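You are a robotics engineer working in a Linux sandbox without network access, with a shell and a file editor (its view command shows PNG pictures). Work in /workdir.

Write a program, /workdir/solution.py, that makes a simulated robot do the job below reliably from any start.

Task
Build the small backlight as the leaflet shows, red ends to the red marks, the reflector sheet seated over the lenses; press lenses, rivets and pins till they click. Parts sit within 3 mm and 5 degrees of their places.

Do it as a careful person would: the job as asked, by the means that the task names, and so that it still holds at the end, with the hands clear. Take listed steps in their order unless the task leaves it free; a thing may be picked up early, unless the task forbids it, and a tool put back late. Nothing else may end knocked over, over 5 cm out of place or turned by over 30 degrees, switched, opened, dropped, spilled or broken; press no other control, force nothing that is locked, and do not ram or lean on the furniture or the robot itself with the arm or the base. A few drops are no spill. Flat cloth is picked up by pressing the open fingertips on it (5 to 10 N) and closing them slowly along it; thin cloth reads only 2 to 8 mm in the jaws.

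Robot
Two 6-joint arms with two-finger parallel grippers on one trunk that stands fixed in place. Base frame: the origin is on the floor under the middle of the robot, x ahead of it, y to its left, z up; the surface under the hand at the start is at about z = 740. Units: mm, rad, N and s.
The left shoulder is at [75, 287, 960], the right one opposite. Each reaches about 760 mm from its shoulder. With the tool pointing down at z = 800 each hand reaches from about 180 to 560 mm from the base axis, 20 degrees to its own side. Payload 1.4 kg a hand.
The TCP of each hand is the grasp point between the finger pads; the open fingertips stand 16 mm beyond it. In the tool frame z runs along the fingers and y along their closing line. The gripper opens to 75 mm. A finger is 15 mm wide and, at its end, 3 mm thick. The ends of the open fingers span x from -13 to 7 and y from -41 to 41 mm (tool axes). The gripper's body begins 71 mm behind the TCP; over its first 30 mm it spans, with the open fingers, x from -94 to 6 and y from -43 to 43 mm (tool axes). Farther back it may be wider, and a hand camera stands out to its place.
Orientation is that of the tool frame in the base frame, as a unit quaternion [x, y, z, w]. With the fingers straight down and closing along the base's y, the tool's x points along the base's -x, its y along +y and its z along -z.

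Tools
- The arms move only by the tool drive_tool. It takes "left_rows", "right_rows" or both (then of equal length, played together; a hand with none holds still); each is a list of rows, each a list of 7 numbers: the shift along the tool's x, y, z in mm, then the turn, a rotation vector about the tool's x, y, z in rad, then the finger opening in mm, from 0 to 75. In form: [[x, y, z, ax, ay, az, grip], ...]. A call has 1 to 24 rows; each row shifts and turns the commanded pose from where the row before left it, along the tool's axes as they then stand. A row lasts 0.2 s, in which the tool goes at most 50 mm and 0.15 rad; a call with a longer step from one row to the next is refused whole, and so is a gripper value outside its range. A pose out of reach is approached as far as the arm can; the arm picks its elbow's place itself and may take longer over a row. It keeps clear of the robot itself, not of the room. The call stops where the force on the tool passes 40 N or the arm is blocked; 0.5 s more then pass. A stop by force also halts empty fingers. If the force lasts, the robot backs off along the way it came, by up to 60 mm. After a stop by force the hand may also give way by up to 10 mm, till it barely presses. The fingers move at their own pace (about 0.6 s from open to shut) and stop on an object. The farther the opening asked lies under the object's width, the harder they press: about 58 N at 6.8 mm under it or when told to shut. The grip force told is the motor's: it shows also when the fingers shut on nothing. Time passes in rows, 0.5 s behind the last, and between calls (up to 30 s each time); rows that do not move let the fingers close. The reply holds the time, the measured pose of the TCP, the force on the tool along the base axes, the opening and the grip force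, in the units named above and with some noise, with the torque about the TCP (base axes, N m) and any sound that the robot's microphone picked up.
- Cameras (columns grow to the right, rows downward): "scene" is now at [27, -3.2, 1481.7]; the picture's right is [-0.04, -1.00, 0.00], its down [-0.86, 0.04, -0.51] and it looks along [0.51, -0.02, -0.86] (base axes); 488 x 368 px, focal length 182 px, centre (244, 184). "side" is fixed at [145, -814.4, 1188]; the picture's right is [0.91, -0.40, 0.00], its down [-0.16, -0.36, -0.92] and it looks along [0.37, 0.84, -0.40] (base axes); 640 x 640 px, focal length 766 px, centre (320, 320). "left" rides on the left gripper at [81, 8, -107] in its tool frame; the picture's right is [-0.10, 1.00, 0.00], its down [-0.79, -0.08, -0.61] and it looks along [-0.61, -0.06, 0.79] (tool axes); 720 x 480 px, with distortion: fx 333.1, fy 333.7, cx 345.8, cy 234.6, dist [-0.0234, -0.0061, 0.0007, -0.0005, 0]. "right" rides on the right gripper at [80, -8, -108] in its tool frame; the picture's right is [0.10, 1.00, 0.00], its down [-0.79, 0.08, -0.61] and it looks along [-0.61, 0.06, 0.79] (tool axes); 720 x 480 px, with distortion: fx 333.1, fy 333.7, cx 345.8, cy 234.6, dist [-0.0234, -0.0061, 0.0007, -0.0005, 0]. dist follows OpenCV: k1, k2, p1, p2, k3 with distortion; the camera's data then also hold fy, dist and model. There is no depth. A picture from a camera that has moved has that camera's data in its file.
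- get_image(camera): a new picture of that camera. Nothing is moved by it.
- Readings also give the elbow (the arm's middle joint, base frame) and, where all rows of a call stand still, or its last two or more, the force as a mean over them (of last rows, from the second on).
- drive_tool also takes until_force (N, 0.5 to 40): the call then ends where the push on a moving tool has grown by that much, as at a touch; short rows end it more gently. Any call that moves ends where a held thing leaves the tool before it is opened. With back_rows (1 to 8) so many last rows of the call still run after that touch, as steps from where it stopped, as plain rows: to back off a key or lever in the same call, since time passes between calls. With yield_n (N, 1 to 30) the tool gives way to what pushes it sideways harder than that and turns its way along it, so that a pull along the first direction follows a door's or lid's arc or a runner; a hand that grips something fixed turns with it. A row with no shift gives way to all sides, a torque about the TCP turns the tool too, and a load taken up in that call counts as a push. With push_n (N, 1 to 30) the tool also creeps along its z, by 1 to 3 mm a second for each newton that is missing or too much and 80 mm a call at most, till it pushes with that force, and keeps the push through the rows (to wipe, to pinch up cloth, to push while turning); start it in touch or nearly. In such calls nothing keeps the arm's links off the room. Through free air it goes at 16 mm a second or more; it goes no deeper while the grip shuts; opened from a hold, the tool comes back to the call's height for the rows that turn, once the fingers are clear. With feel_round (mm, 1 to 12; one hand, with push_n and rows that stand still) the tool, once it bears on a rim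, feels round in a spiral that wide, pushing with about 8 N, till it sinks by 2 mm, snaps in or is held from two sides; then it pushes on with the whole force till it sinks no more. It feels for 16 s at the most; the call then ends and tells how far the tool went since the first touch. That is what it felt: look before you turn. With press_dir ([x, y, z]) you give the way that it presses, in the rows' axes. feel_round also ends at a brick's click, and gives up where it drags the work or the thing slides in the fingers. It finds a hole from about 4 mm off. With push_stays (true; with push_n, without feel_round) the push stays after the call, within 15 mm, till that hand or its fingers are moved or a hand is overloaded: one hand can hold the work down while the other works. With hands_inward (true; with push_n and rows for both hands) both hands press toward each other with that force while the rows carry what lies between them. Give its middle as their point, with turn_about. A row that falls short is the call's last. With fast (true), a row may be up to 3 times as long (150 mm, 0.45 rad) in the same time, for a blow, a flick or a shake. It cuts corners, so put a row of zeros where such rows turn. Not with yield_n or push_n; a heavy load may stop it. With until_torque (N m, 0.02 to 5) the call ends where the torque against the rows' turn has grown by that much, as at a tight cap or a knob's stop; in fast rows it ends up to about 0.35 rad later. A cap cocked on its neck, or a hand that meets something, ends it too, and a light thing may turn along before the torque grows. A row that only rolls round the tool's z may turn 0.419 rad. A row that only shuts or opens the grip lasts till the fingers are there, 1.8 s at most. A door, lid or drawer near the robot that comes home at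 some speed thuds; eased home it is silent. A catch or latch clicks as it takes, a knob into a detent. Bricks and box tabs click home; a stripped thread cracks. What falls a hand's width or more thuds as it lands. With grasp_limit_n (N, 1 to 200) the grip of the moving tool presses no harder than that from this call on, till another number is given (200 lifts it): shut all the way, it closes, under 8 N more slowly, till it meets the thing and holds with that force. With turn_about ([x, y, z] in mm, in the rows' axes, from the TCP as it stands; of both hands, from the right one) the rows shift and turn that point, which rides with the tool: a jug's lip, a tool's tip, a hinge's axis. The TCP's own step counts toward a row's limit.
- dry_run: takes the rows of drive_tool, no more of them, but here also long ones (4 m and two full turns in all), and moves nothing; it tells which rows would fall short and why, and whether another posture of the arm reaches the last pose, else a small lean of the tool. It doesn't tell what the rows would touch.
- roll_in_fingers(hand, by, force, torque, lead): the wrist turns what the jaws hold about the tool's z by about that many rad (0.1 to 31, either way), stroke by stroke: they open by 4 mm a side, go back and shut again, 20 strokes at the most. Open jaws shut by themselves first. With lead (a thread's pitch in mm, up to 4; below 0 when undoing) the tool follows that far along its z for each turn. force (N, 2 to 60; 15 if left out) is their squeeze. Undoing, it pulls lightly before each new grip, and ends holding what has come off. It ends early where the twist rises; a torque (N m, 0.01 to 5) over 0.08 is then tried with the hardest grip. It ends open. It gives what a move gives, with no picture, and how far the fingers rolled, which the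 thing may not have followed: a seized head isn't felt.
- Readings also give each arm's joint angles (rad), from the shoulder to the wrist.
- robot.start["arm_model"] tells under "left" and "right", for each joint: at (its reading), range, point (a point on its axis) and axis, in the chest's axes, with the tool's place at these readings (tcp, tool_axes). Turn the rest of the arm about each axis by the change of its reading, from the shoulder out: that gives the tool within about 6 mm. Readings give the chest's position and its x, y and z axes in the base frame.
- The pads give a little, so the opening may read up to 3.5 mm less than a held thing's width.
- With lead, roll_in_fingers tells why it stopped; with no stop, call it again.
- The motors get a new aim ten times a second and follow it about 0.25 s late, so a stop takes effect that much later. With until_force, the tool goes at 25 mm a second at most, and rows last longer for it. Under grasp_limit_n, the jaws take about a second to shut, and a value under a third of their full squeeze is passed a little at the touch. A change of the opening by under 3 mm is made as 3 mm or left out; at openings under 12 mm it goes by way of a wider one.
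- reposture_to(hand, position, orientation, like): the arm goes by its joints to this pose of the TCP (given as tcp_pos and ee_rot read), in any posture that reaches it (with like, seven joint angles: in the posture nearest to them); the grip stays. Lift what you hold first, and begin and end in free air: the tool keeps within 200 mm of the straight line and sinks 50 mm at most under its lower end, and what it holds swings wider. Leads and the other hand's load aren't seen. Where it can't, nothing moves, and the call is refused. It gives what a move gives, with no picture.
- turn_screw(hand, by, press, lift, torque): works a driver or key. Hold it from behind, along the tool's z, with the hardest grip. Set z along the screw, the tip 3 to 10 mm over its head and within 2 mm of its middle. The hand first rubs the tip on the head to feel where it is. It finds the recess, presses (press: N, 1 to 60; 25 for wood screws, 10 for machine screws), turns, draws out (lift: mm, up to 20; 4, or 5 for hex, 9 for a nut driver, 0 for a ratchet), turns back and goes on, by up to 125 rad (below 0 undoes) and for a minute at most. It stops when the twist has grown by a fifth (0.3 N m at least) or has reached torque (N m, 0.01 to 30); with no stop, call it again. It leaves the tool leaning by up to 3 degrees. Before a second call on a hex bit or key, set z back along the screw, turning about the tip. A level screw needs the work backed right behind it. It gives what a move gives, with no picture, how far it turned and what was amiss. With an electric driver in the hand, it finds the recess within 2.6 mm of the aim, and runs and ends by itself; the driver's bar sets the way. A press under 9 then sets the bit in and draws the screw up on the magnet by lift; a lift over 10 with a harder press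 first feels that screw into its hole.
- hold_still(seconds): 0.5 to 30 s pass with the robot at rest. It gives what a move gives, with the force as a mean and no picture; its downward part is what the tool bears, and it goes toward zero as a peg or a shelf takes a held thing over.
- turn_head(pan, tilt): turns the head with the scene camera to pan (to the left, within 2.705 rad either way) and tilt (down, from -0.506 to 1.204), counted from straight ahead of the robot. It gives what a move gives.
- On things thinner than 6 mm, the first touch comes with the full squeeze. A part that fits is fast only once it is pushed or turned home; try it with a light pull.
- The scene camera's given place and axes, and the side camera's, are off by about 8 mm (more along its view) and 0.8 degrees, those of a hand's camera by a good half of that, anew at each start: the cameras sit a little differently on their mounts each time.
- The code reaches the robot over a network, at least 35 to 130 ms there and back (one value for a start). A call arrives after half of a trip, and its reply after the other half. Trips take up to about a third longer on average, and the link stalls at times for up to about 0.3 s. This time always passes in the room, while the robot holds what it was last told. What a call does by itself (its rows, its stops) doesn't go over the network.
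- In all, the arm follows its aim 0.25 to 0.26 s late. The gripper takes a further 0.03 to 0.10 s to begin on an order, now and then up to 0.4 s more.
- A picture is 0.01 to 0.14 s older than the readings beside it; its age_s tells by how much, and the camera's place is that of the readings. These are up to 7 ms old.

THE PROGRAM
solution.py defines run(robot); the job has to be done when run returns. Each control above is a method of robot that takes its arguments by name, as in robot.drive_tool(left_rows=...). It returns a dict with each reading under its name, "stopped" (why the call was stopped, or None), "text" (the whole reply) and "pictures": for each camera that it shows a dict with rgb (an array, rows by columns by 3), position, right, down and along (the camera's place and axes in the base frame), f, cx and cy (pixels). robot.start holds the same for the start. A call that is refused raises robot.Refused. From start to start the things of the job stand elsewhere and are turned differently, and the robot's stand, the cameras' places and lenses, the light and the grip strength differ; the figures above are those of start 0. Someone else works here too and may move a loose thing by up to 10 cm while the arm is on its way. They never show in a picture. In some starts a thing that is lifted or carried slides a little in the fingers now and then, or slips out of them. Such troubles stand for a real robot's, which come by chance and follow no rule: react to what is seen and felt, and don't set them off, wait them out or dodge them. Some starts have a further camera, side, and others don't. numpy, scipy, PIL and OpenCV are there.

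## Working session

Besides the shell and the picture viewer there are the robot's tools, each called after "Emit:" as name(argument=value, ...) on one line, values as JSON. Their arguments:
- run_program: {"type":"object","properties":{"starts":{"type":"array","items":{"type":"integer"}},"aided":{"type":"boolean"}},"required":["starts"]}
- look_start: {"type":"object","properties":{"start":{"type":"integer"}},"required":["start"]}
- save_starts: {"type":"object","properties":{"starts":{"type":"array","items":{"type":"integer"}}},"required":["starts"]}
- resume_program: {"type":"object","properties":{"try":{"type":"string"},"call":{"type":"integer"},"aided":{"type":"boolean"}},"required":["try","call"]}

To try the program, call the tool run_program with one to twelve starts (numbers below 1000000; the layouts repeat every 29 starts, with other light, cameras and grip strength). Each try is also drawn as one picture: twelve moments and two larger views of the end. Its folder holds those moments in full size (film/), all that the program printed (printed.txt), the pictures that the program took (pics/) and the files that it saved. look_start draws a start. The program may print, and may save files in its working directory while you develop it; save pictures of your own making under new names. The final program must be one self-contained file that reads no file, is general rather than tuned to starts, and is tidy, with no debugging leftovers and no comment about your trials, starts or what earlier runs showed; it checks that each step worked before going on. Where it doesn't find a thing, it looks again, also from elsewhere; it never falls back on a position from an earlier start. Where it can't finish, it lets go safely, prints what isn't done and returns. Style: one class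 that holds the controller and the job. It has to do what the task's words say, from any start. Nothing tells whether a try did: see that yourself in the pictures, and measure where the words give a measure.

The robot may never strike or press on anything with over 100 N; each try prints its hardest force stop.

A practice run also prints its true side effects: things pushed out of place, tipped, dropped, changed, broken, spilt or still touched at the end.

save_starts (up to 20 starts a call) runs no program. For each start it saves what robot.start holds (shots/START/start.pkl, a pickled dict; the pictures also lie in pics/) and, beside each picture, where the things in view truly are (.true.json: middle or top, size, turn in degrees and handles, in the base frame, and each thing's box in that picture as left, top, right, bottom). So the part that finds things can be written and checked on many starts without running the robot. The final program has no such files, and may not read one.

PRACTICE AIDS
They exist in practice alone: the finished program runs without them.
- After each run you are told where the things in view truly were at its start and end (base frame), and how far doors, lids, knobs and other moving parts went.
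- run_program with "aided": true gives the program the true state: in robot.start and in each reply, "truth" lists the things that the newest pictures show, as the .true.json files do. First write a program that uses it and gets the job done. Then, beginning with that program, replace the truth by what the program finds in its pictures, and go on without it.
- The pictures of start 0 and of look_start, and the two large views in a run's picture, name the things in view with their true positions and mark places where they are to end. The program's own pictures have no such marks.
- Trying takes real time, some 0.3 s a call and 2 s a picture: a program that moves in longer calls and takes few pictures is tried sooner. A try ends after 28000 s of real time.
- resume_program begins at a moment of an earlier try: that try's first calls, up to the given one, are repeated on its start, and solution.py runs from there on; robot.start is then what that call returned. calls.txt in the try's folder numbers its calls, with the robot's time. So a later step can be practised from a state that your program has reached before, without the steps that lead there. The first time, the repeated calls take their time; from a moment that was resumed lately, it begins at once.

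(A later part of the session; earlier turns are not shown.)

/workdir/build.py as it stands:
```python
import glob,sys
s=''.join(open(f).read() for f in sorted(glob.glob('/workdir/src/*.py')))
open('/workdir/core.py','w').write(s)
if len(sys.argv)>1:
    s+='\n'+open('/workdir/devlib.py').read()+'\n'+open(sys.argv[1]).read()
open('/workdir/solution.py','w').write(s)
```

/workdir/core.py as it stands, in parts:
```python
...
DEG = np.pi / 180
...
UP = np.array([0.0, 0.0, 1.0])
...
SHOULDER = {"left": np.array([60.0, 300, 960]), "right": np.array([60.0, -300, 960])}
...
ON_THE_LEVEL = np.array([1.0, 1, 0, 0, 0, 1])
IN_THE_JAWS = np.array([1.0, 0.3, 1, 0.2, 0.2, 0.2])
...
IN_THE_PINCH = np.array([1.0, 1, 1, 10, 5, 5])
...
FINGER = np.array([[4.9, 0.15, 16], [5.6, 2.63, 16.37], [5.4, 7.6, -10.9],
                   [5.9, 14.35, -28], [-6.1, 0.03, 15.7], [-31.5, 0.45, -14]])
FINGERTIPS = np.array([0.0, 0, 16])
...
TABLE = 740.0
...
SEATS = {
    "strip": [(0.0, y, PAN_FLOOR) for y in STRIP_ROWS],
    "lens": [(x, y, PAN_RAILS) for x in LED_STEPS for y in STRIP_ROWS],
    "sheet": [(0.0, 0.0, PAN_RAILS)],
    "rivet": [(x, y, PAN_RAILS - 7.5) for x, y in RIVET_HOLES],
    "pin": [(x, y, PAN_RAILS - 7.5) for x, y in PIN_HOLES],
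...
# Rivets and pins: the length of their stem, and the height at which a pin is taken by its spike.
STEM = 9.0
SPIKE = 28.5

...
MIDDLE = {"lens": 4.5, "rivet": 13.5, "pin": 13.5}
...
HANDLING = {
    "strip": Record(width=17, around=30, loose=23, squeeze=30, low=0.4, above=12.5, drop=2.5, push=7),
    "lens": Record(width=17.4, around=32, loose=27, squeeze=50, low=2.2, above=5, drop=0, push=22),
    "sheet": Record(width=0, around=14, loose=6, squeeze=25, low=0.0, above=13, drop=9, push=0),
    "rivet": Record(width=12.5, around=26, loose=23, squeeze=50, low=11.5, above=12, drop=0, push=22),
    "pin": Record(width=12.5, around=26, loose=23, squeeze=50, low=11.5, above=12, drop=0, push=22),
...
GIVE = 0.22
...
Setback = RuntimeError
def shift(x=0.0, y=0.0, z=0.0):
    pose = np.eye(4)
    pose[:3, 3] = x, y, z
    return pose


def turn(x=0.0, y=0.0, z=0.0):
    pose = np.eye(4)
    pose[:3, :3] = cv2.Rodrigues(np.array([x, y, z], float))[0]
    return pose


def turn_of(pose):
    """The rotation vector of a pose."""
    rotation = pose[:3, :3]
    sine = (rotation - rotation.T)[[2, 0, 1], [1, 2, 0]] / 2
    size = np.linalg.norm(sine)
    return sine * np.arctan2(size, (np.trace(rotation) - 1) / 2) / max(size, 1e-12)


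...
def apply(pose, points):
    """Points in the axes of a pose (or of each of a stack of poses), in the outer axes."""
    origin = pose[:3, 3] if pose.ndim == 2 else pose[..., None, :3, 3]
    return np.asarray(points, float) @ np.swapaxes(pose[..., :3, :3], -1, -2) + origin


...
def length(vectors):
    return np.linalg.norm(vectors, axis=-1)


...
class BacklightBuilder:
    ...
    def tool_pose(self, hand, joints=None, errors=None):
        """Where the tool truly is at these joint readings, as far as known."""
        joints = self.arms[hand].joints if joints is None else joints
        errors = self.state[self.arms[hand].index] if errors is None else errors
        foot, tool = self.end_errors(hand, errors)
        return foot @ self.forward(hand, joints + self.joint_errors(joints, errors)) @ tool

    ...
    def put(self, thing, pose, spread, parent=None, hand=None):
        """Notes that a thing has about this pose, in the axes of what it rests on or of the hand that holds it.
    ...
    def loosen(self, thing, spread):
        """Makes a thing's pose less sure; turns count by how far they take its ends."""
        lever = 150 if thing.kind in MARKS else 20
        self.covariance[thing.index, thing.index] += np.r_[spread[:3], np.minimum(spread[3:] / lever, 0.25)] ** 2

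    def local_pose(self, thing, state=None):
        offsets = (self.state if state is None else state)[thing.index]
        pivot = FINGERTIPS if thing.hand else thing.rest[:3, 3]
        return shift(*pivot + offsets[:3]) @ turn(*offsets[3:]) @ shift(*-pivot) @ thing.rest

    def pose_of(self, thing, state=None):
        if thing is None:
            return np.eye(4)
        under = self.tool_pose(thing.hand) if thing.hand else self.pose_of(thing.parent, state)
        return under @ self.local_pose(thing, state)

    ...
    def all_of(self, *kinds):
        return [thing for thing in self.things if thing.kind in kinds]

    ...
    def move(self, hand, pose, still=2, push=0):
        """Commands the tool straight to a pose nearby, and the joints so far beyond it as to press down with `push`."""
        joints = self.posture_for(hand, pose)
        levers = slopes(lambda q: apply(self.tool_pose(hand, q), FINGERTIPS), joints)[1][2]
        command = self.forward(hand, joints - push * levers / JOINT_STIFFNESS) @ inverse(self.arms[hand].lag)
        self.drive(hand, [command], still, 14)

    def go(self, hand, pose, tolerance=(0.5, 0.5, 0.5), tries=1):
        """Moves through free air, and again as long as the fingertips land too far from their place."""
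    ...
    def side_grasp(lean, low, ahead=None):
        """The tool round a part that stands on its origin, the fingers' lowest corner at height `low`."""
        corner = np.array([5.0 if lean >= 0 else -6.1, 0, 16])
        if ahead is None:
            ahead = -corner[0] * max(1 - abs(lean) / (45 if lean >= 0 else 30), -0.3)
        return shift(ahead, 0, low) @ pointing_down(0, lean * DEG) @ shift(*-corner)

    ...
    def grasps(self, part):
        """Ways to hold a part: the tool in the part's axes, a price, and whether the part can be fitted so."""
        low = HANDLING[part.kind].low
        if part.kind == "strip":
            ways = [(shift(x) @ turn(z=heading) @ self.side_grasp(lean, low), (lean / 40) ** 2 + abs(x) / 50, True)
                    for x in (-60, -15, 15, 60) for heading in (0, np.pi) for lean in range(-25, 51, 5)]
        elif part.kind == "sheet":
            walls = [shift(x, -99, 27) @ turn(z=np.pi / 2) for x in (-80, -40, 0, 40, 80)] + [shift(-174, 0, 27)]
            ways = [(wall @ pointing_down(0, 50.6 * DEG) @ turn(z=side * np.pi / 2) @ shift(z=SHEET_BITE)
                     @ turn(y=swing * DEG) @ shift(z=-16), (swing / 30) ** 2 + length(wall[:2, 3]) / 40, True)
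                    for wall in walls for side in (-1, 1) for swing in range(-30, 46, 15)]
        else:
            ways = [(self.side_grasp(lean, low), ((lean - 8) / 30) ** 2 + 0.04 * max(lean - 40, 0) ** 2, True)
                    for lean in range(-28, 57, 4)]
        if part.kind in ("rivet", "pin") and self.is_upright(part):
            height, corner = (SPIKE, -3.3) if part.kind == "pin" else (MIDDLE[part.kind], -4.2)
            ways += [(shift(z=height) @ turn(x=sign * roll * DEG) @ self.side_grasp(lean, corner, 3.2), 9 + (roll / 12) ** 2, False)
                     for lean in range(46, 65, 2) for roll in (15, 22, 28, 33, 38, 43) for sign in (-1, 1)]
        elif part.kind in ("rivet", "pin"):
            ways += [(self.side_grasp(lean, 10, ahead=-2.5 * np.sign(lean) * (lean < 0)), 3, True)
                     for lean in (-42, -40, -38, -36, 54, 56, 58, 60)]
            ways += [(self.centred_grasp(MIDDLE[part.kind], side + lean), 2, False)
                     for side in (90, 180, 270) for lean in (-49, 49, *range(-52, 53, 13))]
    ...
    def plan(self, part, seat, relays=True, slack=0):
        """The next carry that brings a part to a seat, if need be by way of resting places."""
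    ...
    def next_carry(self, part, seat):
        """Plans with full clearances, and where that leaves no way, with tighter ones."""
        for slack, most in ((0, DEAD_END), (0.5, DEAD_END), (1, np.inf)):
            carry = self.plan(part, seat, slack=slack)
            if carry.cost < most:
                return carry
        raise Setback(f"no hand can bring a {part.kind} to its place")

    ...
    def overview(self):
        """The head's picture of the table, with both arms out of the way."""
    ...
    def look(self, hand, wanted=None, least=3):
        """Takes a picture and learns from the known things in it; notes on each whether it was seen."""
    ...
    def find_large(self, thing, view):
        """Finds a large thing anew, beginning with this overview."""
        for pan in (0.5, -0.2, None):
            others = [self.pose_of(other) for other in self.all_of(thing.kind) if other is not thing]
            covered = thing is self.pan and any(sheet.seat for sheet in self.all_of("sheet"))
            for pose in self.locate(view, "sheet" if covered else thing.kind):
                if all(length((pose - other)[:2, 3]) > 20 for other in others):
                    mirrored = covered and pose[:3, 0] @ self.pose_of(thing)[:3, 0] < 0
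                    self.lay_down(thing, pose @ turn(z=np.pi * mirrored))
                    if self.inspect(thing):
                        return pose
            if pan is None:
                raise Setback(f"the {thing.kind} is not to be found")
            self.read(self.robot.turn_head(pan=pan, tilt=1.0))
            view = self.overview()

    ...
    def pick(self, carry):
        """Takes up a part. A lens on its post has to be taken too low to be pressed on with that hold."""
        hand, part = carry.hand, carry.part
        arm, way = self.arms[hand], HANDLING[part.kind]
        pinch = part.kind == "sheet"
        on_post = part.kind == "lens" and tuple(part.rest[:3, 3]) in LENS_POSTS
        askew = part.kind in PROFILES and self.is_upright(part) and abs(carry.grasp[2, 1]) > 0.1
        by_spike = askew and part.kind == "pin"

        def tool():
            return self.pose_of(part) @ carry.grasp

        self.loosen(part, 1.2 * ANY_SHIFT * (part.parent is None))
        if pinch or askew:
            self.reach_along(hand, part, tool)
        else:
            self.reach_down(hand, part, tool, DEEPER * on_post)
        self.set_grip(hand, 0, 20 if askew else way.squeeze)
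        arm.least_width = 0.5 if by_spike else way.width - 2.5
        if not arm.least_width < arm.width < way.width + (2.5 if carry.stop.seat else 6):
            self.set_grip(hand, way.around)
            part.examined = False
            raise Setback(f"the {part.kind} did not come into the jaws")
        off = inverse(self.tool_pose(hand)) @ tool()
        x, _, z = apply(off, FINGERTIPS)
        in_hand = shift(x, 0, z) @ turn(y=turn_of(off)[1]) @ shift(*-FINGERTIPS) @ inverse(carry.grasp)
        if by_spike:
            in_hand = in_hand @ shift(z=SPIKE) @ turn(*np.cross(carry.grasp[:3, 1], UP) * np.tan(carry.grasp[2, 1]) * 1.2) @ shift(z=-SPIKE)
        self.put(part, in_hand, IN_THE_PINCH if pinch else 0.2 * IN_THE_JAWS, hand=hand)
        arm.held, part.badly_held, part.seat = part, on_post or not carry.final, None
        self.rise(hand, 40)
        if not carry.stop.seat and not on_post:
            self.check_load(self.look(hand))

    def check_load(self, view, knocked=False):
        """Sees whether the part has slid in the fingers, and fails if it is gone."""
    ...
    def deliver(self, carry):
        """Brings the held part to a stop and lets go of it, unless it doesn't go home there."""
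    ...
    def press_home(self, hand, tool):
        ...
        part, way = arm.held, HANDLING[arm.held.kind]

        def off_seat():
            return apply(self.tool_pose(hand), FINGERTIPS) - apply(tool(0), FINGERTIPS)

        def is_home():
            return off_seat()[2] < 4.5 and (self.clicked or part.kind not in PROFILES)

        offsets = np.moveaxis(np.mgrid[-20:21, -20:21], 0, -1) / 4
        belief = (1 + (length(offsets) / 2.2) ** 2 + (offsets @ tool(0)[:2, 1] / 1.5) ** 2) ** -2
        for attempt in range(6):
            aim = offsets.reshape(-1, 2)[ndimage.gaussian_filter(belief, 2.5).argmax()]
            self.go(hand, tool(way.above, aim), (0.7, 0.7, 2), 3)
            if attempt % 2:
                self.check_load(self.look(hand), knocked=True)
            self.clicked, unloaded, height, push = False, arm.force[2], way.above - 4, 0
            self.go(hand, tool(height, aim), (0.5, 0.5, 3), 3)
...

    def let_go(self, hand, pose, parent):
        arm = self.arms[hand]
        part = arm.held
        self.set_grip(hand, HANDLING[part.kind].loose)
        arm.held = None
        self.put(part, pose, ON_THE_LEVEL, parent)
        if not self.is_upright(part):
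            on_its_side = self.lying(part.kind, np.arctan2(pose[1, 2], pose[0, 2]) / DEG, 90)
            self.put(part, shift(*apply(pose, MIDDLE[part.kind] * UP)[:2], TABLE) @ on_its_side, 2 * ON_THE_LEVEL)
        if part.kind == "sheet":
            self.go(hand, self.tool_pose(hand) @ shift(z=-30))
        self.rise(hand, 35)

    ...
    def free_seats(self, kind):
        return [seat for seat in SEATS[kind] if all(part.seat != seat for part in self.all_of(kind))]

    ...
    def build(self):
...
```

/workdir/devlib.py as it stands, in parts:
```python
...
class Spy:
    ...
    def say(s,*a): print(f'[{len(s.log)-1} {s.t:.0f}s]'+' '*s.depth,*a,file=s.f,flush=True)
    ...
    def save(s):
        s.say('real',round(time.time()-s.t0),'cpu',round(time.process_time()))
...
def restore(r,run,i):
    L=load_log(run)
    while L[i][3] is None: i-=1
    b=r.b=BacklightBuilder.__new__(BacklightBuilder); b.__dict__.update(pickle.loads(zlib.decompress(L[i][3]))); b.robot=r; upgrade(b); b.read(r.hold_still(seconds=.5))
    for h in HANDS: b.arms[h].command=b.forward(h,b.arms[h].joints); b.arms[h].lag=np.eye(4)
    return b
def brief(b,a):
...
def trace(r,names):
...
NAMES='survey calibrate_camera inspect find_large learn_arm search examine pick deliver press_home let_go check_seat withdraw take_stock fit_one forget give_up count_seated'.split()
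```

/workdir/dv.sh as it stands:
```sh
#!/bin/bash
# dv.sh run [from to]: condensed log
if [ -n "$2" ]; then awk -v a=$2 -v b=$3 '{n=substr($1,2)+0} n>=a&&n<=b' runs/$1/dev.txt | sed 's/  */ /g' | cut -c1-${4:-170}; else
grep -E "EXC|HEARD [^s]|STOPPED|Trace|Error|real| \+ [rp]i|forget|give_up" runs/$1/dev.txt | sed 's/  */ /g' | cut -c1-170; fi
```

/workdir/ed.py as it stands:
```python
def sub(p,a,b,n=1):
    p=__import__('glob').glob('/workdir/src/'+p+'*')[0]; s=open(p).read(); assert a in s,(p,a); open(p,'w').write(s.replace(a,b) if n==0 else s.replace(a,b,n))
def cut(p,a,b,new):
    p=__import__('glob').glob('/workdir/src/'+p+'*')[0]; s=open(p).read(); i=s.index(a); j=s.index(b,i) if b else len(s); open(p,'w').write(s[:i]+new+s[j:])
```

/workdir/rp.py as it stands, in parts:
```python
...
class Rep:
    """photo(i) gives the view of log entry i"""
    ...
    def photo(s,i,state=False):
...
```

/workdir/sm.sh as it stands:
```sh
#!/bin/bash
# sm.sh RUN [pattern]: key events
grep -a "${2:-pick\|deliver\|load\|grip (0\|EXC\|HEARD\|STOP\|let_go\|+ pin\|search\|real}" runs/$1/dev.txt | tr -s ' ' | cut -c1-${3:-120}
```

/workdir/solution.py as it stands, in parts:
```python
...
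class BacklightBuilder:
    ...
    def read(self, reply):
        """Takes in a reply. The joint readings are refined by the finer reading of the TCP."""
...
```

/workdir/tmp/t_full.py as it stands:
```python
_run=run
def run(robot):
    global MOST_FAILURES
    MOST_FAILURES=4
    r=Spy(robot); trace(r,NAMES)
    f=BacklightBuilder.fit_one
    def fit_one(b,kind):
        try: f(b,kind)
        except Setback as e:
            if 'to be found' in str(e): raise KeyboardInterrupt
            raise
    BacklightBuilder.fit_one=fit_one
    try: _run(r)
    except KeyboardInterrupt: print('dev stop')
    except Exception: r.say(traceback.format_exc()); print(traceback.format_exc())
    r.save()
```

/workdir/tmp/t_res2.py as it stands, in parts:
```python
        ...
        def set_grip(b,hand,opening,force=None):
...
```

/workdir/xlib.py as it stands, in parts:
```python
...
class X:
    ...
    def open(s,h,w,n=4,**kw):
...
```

```bash
cd /workdir; cat > tmp/e93.py <<'E'
from ed import *
cut('60','        offsets = np.moveaxis(np.mgrid[-20:21','    def let_go','''        def press(height, most):
            push = 0
            while not is_home() and height > -12 and push < 40 and length(off_seat()[:2] - landed) < 5:
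                borne = arm.force[2] - unloaded
                if borne > most or (borne > 12 and off_seat()[2] + GIVE * borne > 6.5):
                    break
                if borne < 4 and not push:
                    height -= 5 if height > 0 else 3
                else:
                    push += np.clip(most - borne, 4, 11)
                self.move(hand, tool(height, aim), 1, push)
            if push:
                self.move(hand, tool(min(height, -1), aim), 0)

        offsets = np.moveaxis(np.mgrid[-20:21, -20:21], 0, -1) / 4
        belief = (1 + (length(offsets) / 2.2) ** 2 + (offsets @ tool(0)[:2, 1] / 1.5) ** 2) ** -2
        for attempt in range(6):
            aim = offsets.reshape(-1, 2)[ndimage.gaussian_filter(belief, 2.5).argmax()]
            self.go(hand, tool(way.above, aim), (0.7, 0.7, 2), 3)
            if attempt % 2:
                self.check_load(self.look(hand), knocked=True)
            self.clicked, unloaded = False, arm.force[2]
            self.go(hand, tool(way.above - 4, aim), (0.5, 0.5, 3), 3)
            landed = off_seat()[:2]
            press(way.above - 4, way.push * (1 + 0.13 * min(attempt, 2)))
            if sticks():
                self.check_load(self.look(hand), knocked=True)
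            if sticks():
                self.take_higher(hand)
                press(1, 1.26 * way.push)
            for thing in [self.pan] + self.all_of("strip"):
                self.loosen(thing, 0.3 * ON_THE_LEVEL)
            if is_home():
                return True
            belief *= 1 - 0.93 * np.exp(-(length(offsets - (landed + aim) / 2) / 1.3) ** 4)
        return False

    def take_higher(self, hand):
        """Takes a new hold on a part that sticks in its hole, so that the fingers leave room to press it home."""
        part = self.arms[hand].held
        way, pose, tool = HANDLING[part.kind], self.pose_of(part), self.tool_pose(hand)
        lowest = apply(inverse(self.local_pose(part)), FINGER)[:, 2].min()
        self.set_grip(hand, way.loose)
        self.go(hand, shift(z=max(way.low - lowest, 0) + 0.5) @ tool, (1, 1, 0.6), 3)
        self.set_grip(hand, 0, way.squeeze)
        self.put(part, inverse(self.tool_pose(hand)) @ pose, IN_THE_JAWS, hand=hand)

''')
sub('60','''        def press(height, most):''','''        def sticks():
            return off_seat()[2] < 3.5 and not self.clicked and part.kind in STEMMED

        def press(height, most):''')
sub('00','''STEM = 9.0
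''','''STEMMED = ("rivet", "pin")
STEM = 9.0
''')
sub('45','part.kind in ("rivet", "pin")','part.kind in STEMMED',0)
# crosswise
cut('60','        arm.least_width = 0.5 if by_spike','        self.put(part, in_hand, IN_THE_PINCH','''        far = length((self.pose_of(part)[:3, 3] - SHOULDER[hand])[:2]) > 650
        crosswise = far and part.kind == "rivet" and arm.width <= way.width - 2.5
        arm.least_width = 0.5 if by_spike or crosswise else way.width - 2.5
        if not arm.least_width < arm.width < way.width + (2.5 if carry.stop.seat else 6):
            self.set_grip(hand, way.around)
            part.examined = False
            raise Setback(f"the {part.kind} did not come into the jaws")
        off = inverse(self.tool_pose(hand)) @ tool()
        x, _, z = apply(off, FINGERTIPS)
        in_hand = shift(x, 0, z) @ turn(y=turn_of(off)[1]) @ shift(*-FINGERTIPS) @ inverse(carry.grasp)
        if by_spike or crosswise:
            closing = carry.grasp[:3, 1]
            height, angle = ((SPIKE, 1.2 * np.tan(closing[2])) if by_spike else
                             (MIDDLE["rivet"], -np.copysign(np.arccos(abs(closing[2])), closing[2]) / length(closing[:2])))
            in_hand = in_hand @ shift(z=height) @ turn(*np.cross(closing, UP) * angle) @ shift(z=-height)
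''')
sub('60','on_post or not carry.final, None','on_post or crosswise or not carry.final, None')
sub('60','''"""Takes up a part. A lens on its post has to be taken too low to be pressed on with that hold."""''','''"""Takes up a part.

        A lens on its post has to be taken too low to be pressed on with that hold. A rivet at the end of
        the reach is kept even if it has tipped crosswise into the jaws.
        """''')
# strips: last place
sub('55','''        for pan in (0.5, -0.2, None):
''','''        last = self.pose_of(thing)
        nearby = [shift(*last[:2, 3], TABLE) @ turn(z=np.arctan2(last[1, 0], last[0, 0]))] * (thing.kind == "strip")
        for pan in (0.5, -0.2, None):
''')
sub('55','''else thing.kind):
                if all(''','''else thing.kind) + nearby:
                if all(''')
sub('55','''"""Finds a large thing anew, beginning with this overview."""''','''"""Finds a large thing anew, beginning with this overview; a strip is also looked for where it was lost."""''')
E
PYTHONPATH=. python3 tmp/e93.py; cat tmp/t_res.py; cat tmp/t_res2.py; cat > tmp/a53.py <<'E'
from rp import *
R=Rep('046_start315'); v=R.photo(105,True); b=R.b; s=b.all_of('strip')[0]
b.put(s,shift(523,141,751.5)@turn(z=-97*DEG),ON_THE_LEVEL)
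for sl in (0,.5,1): print(sl,brief(b,b.plan(s,SEATS['strip'][1],slack=sl)))
R=Rep('046_start292'); v=R.photo(528,True); b=R.b; p=[t for t in b.all_of('rivet') if not t.seat][0]
seat=b.free_seats('rivet')[0]; c=b.next_carry(p,seat); closing=c.grasp[:3,1]
angle=-np.copysign(np.arccos(abs(closing[2])), closing[2]) / length(closing[:2])
ih=inverse(c.grasp)@shift(z=13.5)@turn(*np.cross(closing,UP)*angle)@shift(z=-13.5); print(inverse(c.grasp)[:3,2],ih[:3,2],apply(ih,13.5*UP))
b.put(p,ih,IN_THE_JAWS,hand='right'); p.badly_held=True; b.arms['right'].held=p
c=b.next_carry(p,seat); print(brief(b,c),c.end)
E
PYTHONPATH=.:$PYTHONPATH python3 tmp/a53.py; sed -n '108,110p;531,533p' runs/046_start292/calls.txt | cut -c1-150
```

```text
def run(robot):
    r=Spy(robot); trace(r,NAMES)
    try:
        t=robot.start['time_s']; run_,i=min((('036_start236',498,834),('036_start257',602,1059),('036_start245',556,959),('032_start173',596,848)),key=lambda c:abs(c[2]-t))[:2]
        b=restore(r,run_,i)
        for h in HANDS: b.arms[h].grip=b.arms[h].width
        far=lambda t:min(length((b.pose_of(t)[:3,3]-SHOULDER[h])[:2]) for h in HANDS)
        for n in range(4):
          parts=[p for p in b.all_of('rivet','pin') if not p.seat and (far(p)>690 or p.hand)]
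          if not parts: break
          part=min(parts,key=lambda p:(not p.hand,p.kind=='pin'))
          seat=b.free_seats(part.kind)[0]
          try:
            if not part.hand: b.pick(b.next_carry(part,seat))
            b.deliver(b.next_carry(part,seat)); print(part.kind,'relayed, upright:',b.inspect(part))
          except Setback as e:
            print(e); b.look('right'); b.withdraw(); b.setbacks+=1; b.failures+=1
    except Exception: r.say(traceback.format_exc()); print(traceback.format_exc())
    r.save()

def run(robot):
    r=Spy(robot); trace(r,NAMES)
    try:
        b=restore(r,'036_start245',556)
        for h in HANDS: b.arms[h].grip=b.arms[h].width
        part=min(b.all_of('pin'),key=lambda p:length(b.pose_of(p)[:2,3]-(766,-122)))
        f=BacklightBuilder.set_grip
        def set_grip(b,hand,opening,force=None):
            if opening==0:
                for w in (9.5,6.3,3.1):
                    f(b,hand,w,force); b.photo(hand)
            f(b,hand,opening,force)
        BacklightBuilder.set_grip=set_grip
        seat=b.free_seats(part.kind)[0]
        try:
            b.pick(b.next_carry(part,seat))
        except Setback as e:
            print(e); b.look('right')
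    except Exception: r.say(traceback.format_exc()); print(traceback.format_exc())
    r.save()
0 left strip#12[523.  141.  751.5]y-97t0 costinf lean25 -> (0.0, 34.0, 8.0)
0.5 left strip#12[523.  141.  751.5]y-97t0 costinf lean25 -> (0.0, 34.0, 8.0)
1 left strip#12[523.  141.  751.5]y-97t0 costinf lean25 -> (0.0, 34.0, 8.0)
[-0.68 -0.47 -0.57] [ 0. -1.  0.] [ 3.84  0.   10.85]
right rivet#24[ 753.8 -197.9  747.1]y15t68 cost30.7 lean90 -> [339. 139. 747.] [[ -0.     0.71  -0.71 338.55]
 [ -0.    -0.71  -0.71 138.55]
 [ -1.     0.     0.   747.  ]
 [  0.     0.     0.     1.  ]]
108 244.7 s drive_tool
109 246.2 s drive_tool
110 246.4 s get_image
531 895.0 s drive_tool
532 895.9 s drive_tool
533 897.5 s drive_tool
```

```bash
cd /workdir; cat > tmp/e94.py <<'E'
from ed import *
sub('45','''            ways = [(shift(x) @ turn(z=heading) @ self.side_grasp(lean, low), (lean / 40) ** 2 + abs(x) / 50, True)
                    for x in (-60, -15, 15, 60) for heading in (0, np.pi) for lean in range(-25, 51, 5)]
''','''            ways = [(shift(x, y) @ turn(z=heading) @ self.side_grasp(lean, low + abs(y) / 3),
                     (lean / 40) ** 2 + abs(x) / 50 + 3 * abs(y), True) for x in (-60, -15, 15, 60) for y in (0, -4, 4)
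                    for heading in (0, np.pi) for lean in range(-25, 51, 5)]
''')
sub('60','''        if by_spike or crosswise:
''','''        in_hand[1, 3] *= part.kind != "strip"
        if by_spike or crosswise:
''')
E
PYTHONPATH=. python3 tmp/e94.py; PYTHONPATH=.:$PYTHONPATH python3 tmp/a53.py | head -3
cat > tmp/t_res3.py <<'E'
def run(robot):
    global MOST_FAILURES
    MOST_FAILURES=4
    r=Spy(robot); trace(r,NAMES)
    try:
        t=robot.start['time_s']; run_,i=min((('046_start315',105,302),('046_start292',517,879),('046_start311',614,968)),key=lambda c:abs(c[2]-t))[:2]
        b=restore(r,run_,i)
        B=BacklightBuilder; B.survey=lambda b:None; f=B.fit_one; first=[]
        def fit_one(b,kind):
            f(b,kind); raise KeyboardInterrupt
        B.fit_one=fit_one
        if '315' in run_:
            b.all_of('strip')[0].examined=False; b.failures=2
        if '292' in run_:
            part=[p for p in b.all_of('rivet') if not p.seat][0]; c=b.next_carry(part,b.free_seats('rivet')[0])
            b2=restore(r,run_,528); b=b2; part=[p for p in b.all_of('rivet') if not p.seat][0]; c.part=part
            g=B.reach_along; B.reach_along=lambda *a:None; b.pick(c); B.reach_along=g
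        if '311' in run_:
            g=B.approach; part=b.arms['left'].held
            def once(b,hand,*a): B.approach=g; return b.look(hand)
            B.approach=once
            b.deliver(b.next_carry(part,(-125.0,0.0,3.5))); b.look('left'); raise KeyboardInterrupt
        b.build()
    except KeyboardInterrupt: print('dev stop')
    except Exception: r.say(traceback.format_exc()); print(traceback.format_exc())
    r.save()
E
python3 build.py tmp/t_res3.py
```

```text
0 left strip#12[523.  141.  751.5]y-97t0 cost15.0 lean15 -> (0.0, 34.0, 8.0)
0.5 left strip#12[523.  141.  751.5]y-97t0 cost14.0 lean10 -> (0.0, 34.0, 8.0)
1 left strip#12[523.  141.  751.5]y-97t0 cost14.0 lean10 -> (0.0, 34.0, 8.0)
```

Emit:
resume_program(try="046_start315", call=108, aided=true)

```text
start 315: the program ran to its end; ended at 795 s after 211 calls; force stops 0; side effects: none; picture: runs/047_start315/film.png
truly, at the start (base frame, mm): small backlight pan middle [463.0, 146.0, 759.0], turned -96.0 degrees; short backlight strip middle [455.0, -123.0, 765.0], turned 0.0 degrees; short backlight strip middle [455.0, -173.0, 765.0], turned 0.0 degrees; small reflector sheet middle [455.0, 531.0, 753.0], turned -31.0 degrees; clip-on lens middle [310.0, -230.0, 765.0], turned -90.0 degrees; clip-on lens middle [352.0, -230.0, 765.0], turned -90.0 degrees; clip-on lens middle [394.0, -230.0, 765.0], turned -90.0 degrees; clip-on lens middle [436.0, -230.0, 765.0], turned -90.0 degrees; clip-on lens middle [310.0, -280.0, 765.0], turned -90.0 degrees; clip-on lens middle [352.0, -280.0, 765.0], turned -90.0 degrees; clip-on lens middle [394.0, -280.0, 765.0], turned -90.0 degrees; clip-on lens middle [436.0, -280.0, 765.0], turned -90.0 degrees; push rivet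 middle [772.0, -183.0, 749.0], turned -41.0 degrees; push rivet middle [677.0, -257.0, 749.0], turned 91.0 degrees; push rivet middle [620.0, -337.0, 749.0], turned 51.0 degrees; push rivet middle [432.0, -78.0, 749.0], turned 48.0 degrees
truly, at the end (base frame, mm): small backlight pan middle [463.0, 146.0, 759.0], turned -96.0 degrees; short backlight strip middle [511.0, 142.0, 757.0], turned -96.0 degrees; short backlight strip middle [455.0, -173.0, 765.0], turned 0.0 degrees; small reflector sheet middle [455.0, 531.0, 753.0], turned -31.0 degrees; clip-on lens middle [310.0, -230.0, 765.0], turned -90.0 degrees; clip-on lens middle [352.0, -230.0, 765.0], turned -90.0 degrees; clip-on lens middle [394.0, -230.0, 765.0], turned -90.0 degrees; clip-on lens middle [436.0, -230.0, 765.0], turned -90.0 degrees; clip-on lens middle [310.0, -280.0, 765.0], turned -90.0 degrees; clip-on lens middle [352.0, -280.0, 765.0], turned -90.0 degrees; clip-on lens middle [394.0, -280.0, 765.0], turned -90.0 degrees; clip-on lens middle [436.0, -280.0, 765.0], turned -90.0 degrees; push rivet middle [772.0, -183.0, 749.0], turned -41.0 degrees; push rivet middle [677.0, -257.0, 749.0], turned 91.0 degrees; push rivet middle [620.0, -337.0, 749.0], turned 51.0 degrees; push rivet middle [432.0, -78.0, 749.0], turned 48.0 degrees
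Setback: the strip is not to be found
Setback: the strip is not to be found
Setback: the strip is not to be found
Traceback (most recent call last):
  File "solution.py", line 2003, in run
    b.build()
    ~~~~~~~^^
  File "solution.py", line 1870, in build
    self.take_stock()
    ~~~~~~~~~~~~~~~^^
  File "solution.py", line 1956, in g
    try: return f(b,*a,**k)
                ~^^^^^^^^^^
  File "solution.py", line 1833, in take_stock
    self.find_large(thing, view)
    ~~~~~~~~~~~~~~~^^^^^^^^^^^^^
  File "solution.py", line 1956, in g
    try: return f(b,*a,**k)
                ~^^^^^^^^^^
  File "solution.py", line 1441, in find_large
    raise Setback(f"the {thing.kind} is not to be found")
RuntimeError: the strip is not to be found
```

Emit:
resume_program(try="046_start292", call=531, aided=true)

```text
start 292: the program ran to its end; ended at 992 s after 61 calls; force stops 0; side effects: none; picture: runs/048_start292/film.png
truly, at the start (base frame, mm): small backlight pan middle [488.0, 88.0, 759.0], turned 77.0 degrees; short backlight strip middle [466.0, -178.0, 765.0], turned -1.0 degrees; short backlight strip middle [466.0, -228.0, 765.0], turned -1.0 degrees; small reflector sheet middle [436.0, 425.0, 753.0], turned 180.0 degrees; clip-on lens middle [320.0, -283.0, 765.0], turned -91.0 degrees; clip-on lens middle [362.0, -284.0, 765.0], turned -91.0 degrees; clip-on lens middle [404.0, -284.0, 765.0], turned -91.0 degrees; clip-on lens middle [446.0, -285.0, 765.0], turned -91.0 degrees; clip-on lens middle [320.0, -333.0, 765.0], turned -91.0 degrees; clip-on lens middle [362.0, -334.0, 765.0], turned -91.0 degrees; clip-on lens middle [404.0, -334.0, 765.0], turned -91.0 degrees; clip-on lens middle [446.0, -335.0, 765.0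], turned -91.0 degrees; push rivet middle [721.0, -308.0, 749.0], turned -89.0 degrees; push rivet middle [674.0, -403.0, 749.0], turned 33.0 degrees; push rivet middle [762.0, -208.0, 749.0], turned 161.0 degrees; push rivet middle [625.0, -414.0, 747.0], turned 17.0 degrees
truly, at the end (base frame, mm): small backlight pan middle [488.0, 88.0, 759.0], turned 77.0 degrees; short backlight strip middle [521.0, 82.0, 751.0], turned 77.0 degrees; short backlight strip middle [455.0, 97.0, 751.0], turned 77.0 degrees; small reflector sheet middle [487.0, 91.0, 764.0], turned 77.0 degrees; clip-on lens middle [543.0, 183.0, 755.0], turned -31.0 degrees; clip-on lens middle [463.0, 131.0, 755.0], turned -23.0 degrees; clip-on lens middle [529.0, 116.0, 755.0], turned -11.0 degrees; clip-on lens middle [499.0, -18.0, 755.0], turned -62.0 degrees; clip-on lens middle [478.0, 197.0, 755.0], turned 8.0 degrees; clip-on lens middle [447.0, 63.0, 755.0], turned -43.0 degrees; clip-on lens middle [432.0, -4.0, 755.0], turned -42.0 degrees; clip-on lens middle [513.0, 48.0, 755.0], turned -42.0 degrees; push rivet middle [561.0, 144.0, 753.0], turned -45.0 degrees; push rivet middle [530.0, 8.0, 753.0], turned 61.0 degrees; push rivet middle [446.0, 170.0, 753.0], turned -20.0 degrees; push rivet middle [415.0, 34.0, 753.0], turned 82.0 degrees
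dev stop
```

Emit:
resume_program(try="046_start311", call=614, aided=true)

```text
start 311: the program ran to its end; ended at 993 s after 26 calls; force stops 0; side effects: none; picture: runs/049_start311/film.png
truly, at the start (base frame, mm): small backlight pan middle [530.0, 281.0, 759.0], turned -90.0 degrees; short backlight strip middle [505.0, 27.0, 765.0], turned 0.0 degrees; short backlight strip middle [505.0, -23.0, 765.0], turned 0.0 degrees; small reflector sheet middle [480.0, 682.0, 753.0], turned -106.0 degrees; clip-on lens middle [360.0, -80.0, 765.0], turned -90.0 degrees; clip-on lens middle [402.0, -80.0, 765.0], turned -90.0 degrees; clip-on lens middle [444.0, -80.0, 765.0], turned -90.0 degrees; clip-on lens middle [486.0, -80.0, 765.0], turned -90.0 degrees; clip-on lens middle [360.0, -130.0, 765.0], turned -90.0 degrees; clip-on lens middle [402.0, -130.0, 765.0], turned -90.0 degrees; clip-on lens middle [444.0, -130.0, 765.0], turned -90.0 degrees; clip-on lens middle [486.0, -130.0, 765.0], turned -90.0 degrees; push rivet middle [754.0, -107.0, 749.0], turned 164.0 degrees; push rivet middle [328.0, -54.0, 749.0], turned 179.0 degrees; push rivet middle [377.0, 117.0, 749.0], turned 156.0 degrees; push rivet middle [468.0, -185.0, 749.0], turned -153.0 degrees
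truly, at the end (base frame, mm): small backlight pan middle [530.0, 281.0, 759.0], turned -90.0 degrees; short backlight strip middle [564.0, 280.0, 751.0], turned -90.0 degrees; short backlight strip middle [496.0, 280.0, 751.0], turned -90.0 degrees; small reflector sheet middle [529.0, 279.0, 764.0], turned -90.0 degrees; clip-on lens middle [564.0, 177.0, 755.0], turned -62.0 degrees; clip-on lens middle [564.0, 383.0, 755.0], turned -30.0 degrees; clip-on lens middle [564.0, 315.0, 755.0], turned -40.0 degrees; clip-on lens middle [496.0, 383.0, 755.0], turned -51.0 degrees; clip-on lens middle [564.0, 245.0, 755.0], turned -30.0 degrees; clip-on lens middle [496.0, 177.0, 755.0], turned -60.0 degrees; clip-on lens middle [496.0, 245.0, 755.0], turned -41.0 degrees; clip-on lens middle [496.0, 315.0, 755.0], turned -39.0 degrees; push rivet middle [471.0, 350.0, 753.0], turned -178.0 degrees; push rivet middle [589.0, 210.0, 753.0], turned -148.0 degrees; push rivet middle [589.0, 350.0, 753.0], turned -169.0 degrees; push rivet middle [471.0, 210.0, 753.0], turned 178.0 degrees
dev stop
```

```bash
cd /workdir; ./dv.sh 049_start311 3 26 110 | cut -c1-110; ./sm.sh 048_start292 "" 110 | head -20; ./sm.sh 047_start315 "inspect\|True" 120 | head -12; python3 sh.py 047_start315 $(grep -a "look left ('strip'" runs/047_start315/dev.txt | grep -a "pan#" | head -2 | sed 's/^.\([0-9]*\).*/\1/')
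```

```text
[3 970s] mv [531. 404.6 767.9] miss [-0.6 -0.2 -1.1] F [1.47 0.22 0.01] w 12.3
[4 970s] look left pan#9:3/0.20/d0.6 sheet#10:3/0.36/d0.2
[4 970s] load w 12.3 [-3.12 0.16 -1.51 -0.61 0.79 0.47] pin#28:49/0.12/d0.1
[4 970s] press_home left 
[5 972s] mv [531. 404.6 766. ] miss [-0.8 0.7 -1.3] F [-1.52 -0.76 1.26] w 12.3
[6 973s] mv [531. 404.6 766. ] miss [-0.3 -0.9 -1.4] F [ 1.74 0.56 -0.66] w 12.3
[7 974s] mv [531. 404.6 766. ] miss [-0.3 0.2 -0.6] F [ 0.86 -0.05 -1.39] w 12.3
[8 976s] mv [531. 404.6 762. ] miss [-0. -0.6 0.7] F [-0.81 -0.1 1.26] w 12.3
[9 977s] mv [531. 404.6 762. ] miss [ 0. -0. -0.7] F [-0.95 -0.22 2. ] w 12.3
[10 978s] mv [531. 404.6 757. ] miss [ 0.3 -0.9 2.1] F [-2.8 -1.5 4.3] w 12.3
[11 979s] mv [531. 404.6 757. ] miss [-1. -0.5 -2.4] F [-3.1 -0.2 13.6] w 12.3
[12 980s] mv [531. 404.6 757. ] miss [-1.4 -1.4 -4.2] F [-4.1 -0.6 15.4] w 12.3
[13 981s] mv [531. 404.6 757. ] miss [-2.2 -0.6 -5.7] F [-4.2 -0.3 21.2] w 12.3
[14 982s] mv [531. 404.6 753. ] miss [ 0.1 -0.5 1.6] F [-5.5 -1.5 5.8] w 12.3
[15 982s] look left 
[15 982s] load w 12.3 [-3.47 0.38 -1.14 -1.17 0.25 0.92] pin#28:42/0.21/d0.7
[16 983s] grip (23,) 23.3 [532.7 404.6 755.7]
[17 984s] mv [531.3 404.4 759.8] miss [ 0.2 0. -1.6] F [ 1.05 0.24 -2.54] w 23.3
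[18 986s] mv [531.3 404.4 759.8] miss [-0.5 -0.2 -0.6] F [ 1.95 0.48 -1.65] w 23.3
[19 987s] mv [531.3 404.4 759.8] miss [-0.5 -0.2 -0.6] F [ 0.76 0.02 -1.39] w 23.3
[20 988s] grip (0, 50) 12.4 [532. 404.8 759.7]
[21 989s] mv [531.3 404.7 755. ] miss [0.4 0.1 3. ] F [-6.7 -2.4 8.7] w 12.4
[21 990s] HEARD snap
[22 990s] mv [531.3 404.7 755. ] miss [-0.6 0.6 -0.3] F [-4.2 -0.5 15.6] w 12.4
[23 991s] mv [531.3 404.7 755. ] miss [1.1 0.4 2.5] F [0.9 0.2 2. ] w 12.4
[23 991s] let_go left [-125. 0. 3.5] pan#9[529.4 279.5 740. ]y-90t0
[24 992s] grip (23,) 23.4 [531.6 404.6 756.5]
[25 993s] mv [531.5 405.4 791.5] miss [-0.6 1. -0.7] F [-0.07 -0.36 -1.88] w 23.4
[26 993s] look left sheet#10:7/0.53/d1.2
[26 993s] real 88 cpu 3
[2 900s] pick right rivet#24[ 761.5 -208.9 739.7]y-3t0 cost26.8 lean55 -> [343. 151. 740.]
[3 901s] grip (0, 20) 8.0 [ 767.4 -205.3 753.3]
[5 902s] load w 8.0 [ 4.44 0.01 2.66 0.19 -0.71 1.67] rivet#24:53/0.39/d5.0
[5 902s] deliver right rivet#24[ 753. -200. 780.1]y21t69 cost30.7 lean90 -> [339. 139. 747.]
[7 912s] load w 7.7 [ 4.29 -0.11 3.15 1.03 -0.7 2.25] rivet#24:54/0.42/d0.8
[10 916s] let_go right [338.5 138.5 747. ] None
[12 918s] pick right rivet#24[338.5 138.5 747. ]y-135t90 cost18.9 lean38 -> [ 25. -75. 3.]
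[19 932s] grip (0, 50) 12.2 [325.3 131.8 745.3]
[21 934s] load w 12.2 [-0.12 -0.01 -0.05 -0.08 -0.12 -0.06] rivet#24:36/0.30/d0.2
[21 934s] deliver right rivet#24[334.4 140.1 784.6]y-114t90 cost15.7 lean38 -> [ 25. -75. 3.]
[24 944s] load w 12.5 [-0.11 -0.04 0. -0.22 -0.1 -0.11] rivet#24:51/0.42/d0.1
[26 946s] load w 12.5 [-0.11 0.01 0.03 -0.34 -0.12 -0.22] rivet#24:41/0.43/d0.1
[30 951s] let_go right [ 25. -75. 3.] board#11[ 465.3 -261.6 740. ]y-1t0
[32 954s] pick right rivet#24[ 489.4 -336.9 743. ]y79t0 cost3.8 lean32 -> (70.0, 59.0, 3.5)
[38 964s] grip (0, 50) 12.5 [ 492.5 -337.5 757.3]
[39 965s] deliver right rivet#24[ 489.2 -337.3 781.5]y79t0 cost1.8 lean32 -> (70.0, 59.0, 3.5)
[41 970s] load w 12.5 [-0.21 -0.06 -0.18 -0.05 -0.16 0.02] rivet#24:64/0.50/d0.3
[43 972s] load w 12.5 [-0.16 -0.06 -0.26 -0.03 -0.43 0.04] rivet#24:62/0.49/d0.0
[53 982s] load w 12.5 [-0.16 -0.06 -0.34 -0.02 -1.29 0.02] rivet#24:64/0.54/d0.2
[57 988s] HEARD snap
[4 310s] inspect strip#12[883. -73. 740.]y176t0
[10 328s] inspect strip#12[383. 487. 749.1]y150t0
[18 347s] inspect strip#12[507. 143.9 745.6]y-96t0
[27 367s] inspect strip#12[883. -73. 740.]y174t0
[33 380s] inspect strip#12[947. 423. 740.]y14t0
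[41 396s] inspect strip#12[507. 143.9 745.6]y-96t0
[50 414s] inspect strip#12[843. -69. 740.]y178t0
[56 430s] inspect strip#12[383. 483. 751.1]y150t0
[63 446s] inspect strip#12[507. 143.9 745.6]y-96t0
[71 463s] inspect strip#12[843. -69. 740.]y178t0
[77 480s] inspect strip#12[383. 483. 751.1]y150t0
[84 496s] inspect strip#12[507. 143.9 745.6]y-96t0
```

View /workdir/tmp/m.png

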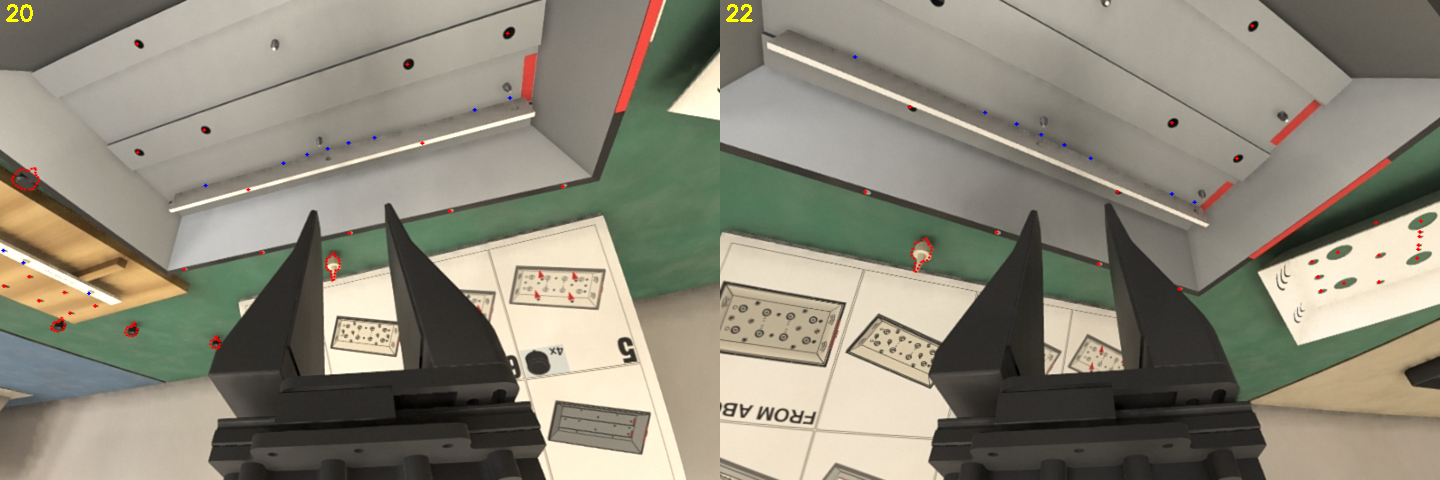

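```bash
cd /workdir; python3 build.py tmp/t_full.py; rm -rf src_050; cp -r src src_050; python3 - <<'E'
import re
s=open('solution.py').read()
compile(s,'s','exec')
print([l for l in s.splitlines() if 'def loaded' in l][0][:60])
E
```

```text
    def loaded(b,o,c,v,**k): h=b.arms[v.hand]; r.say('load w
```

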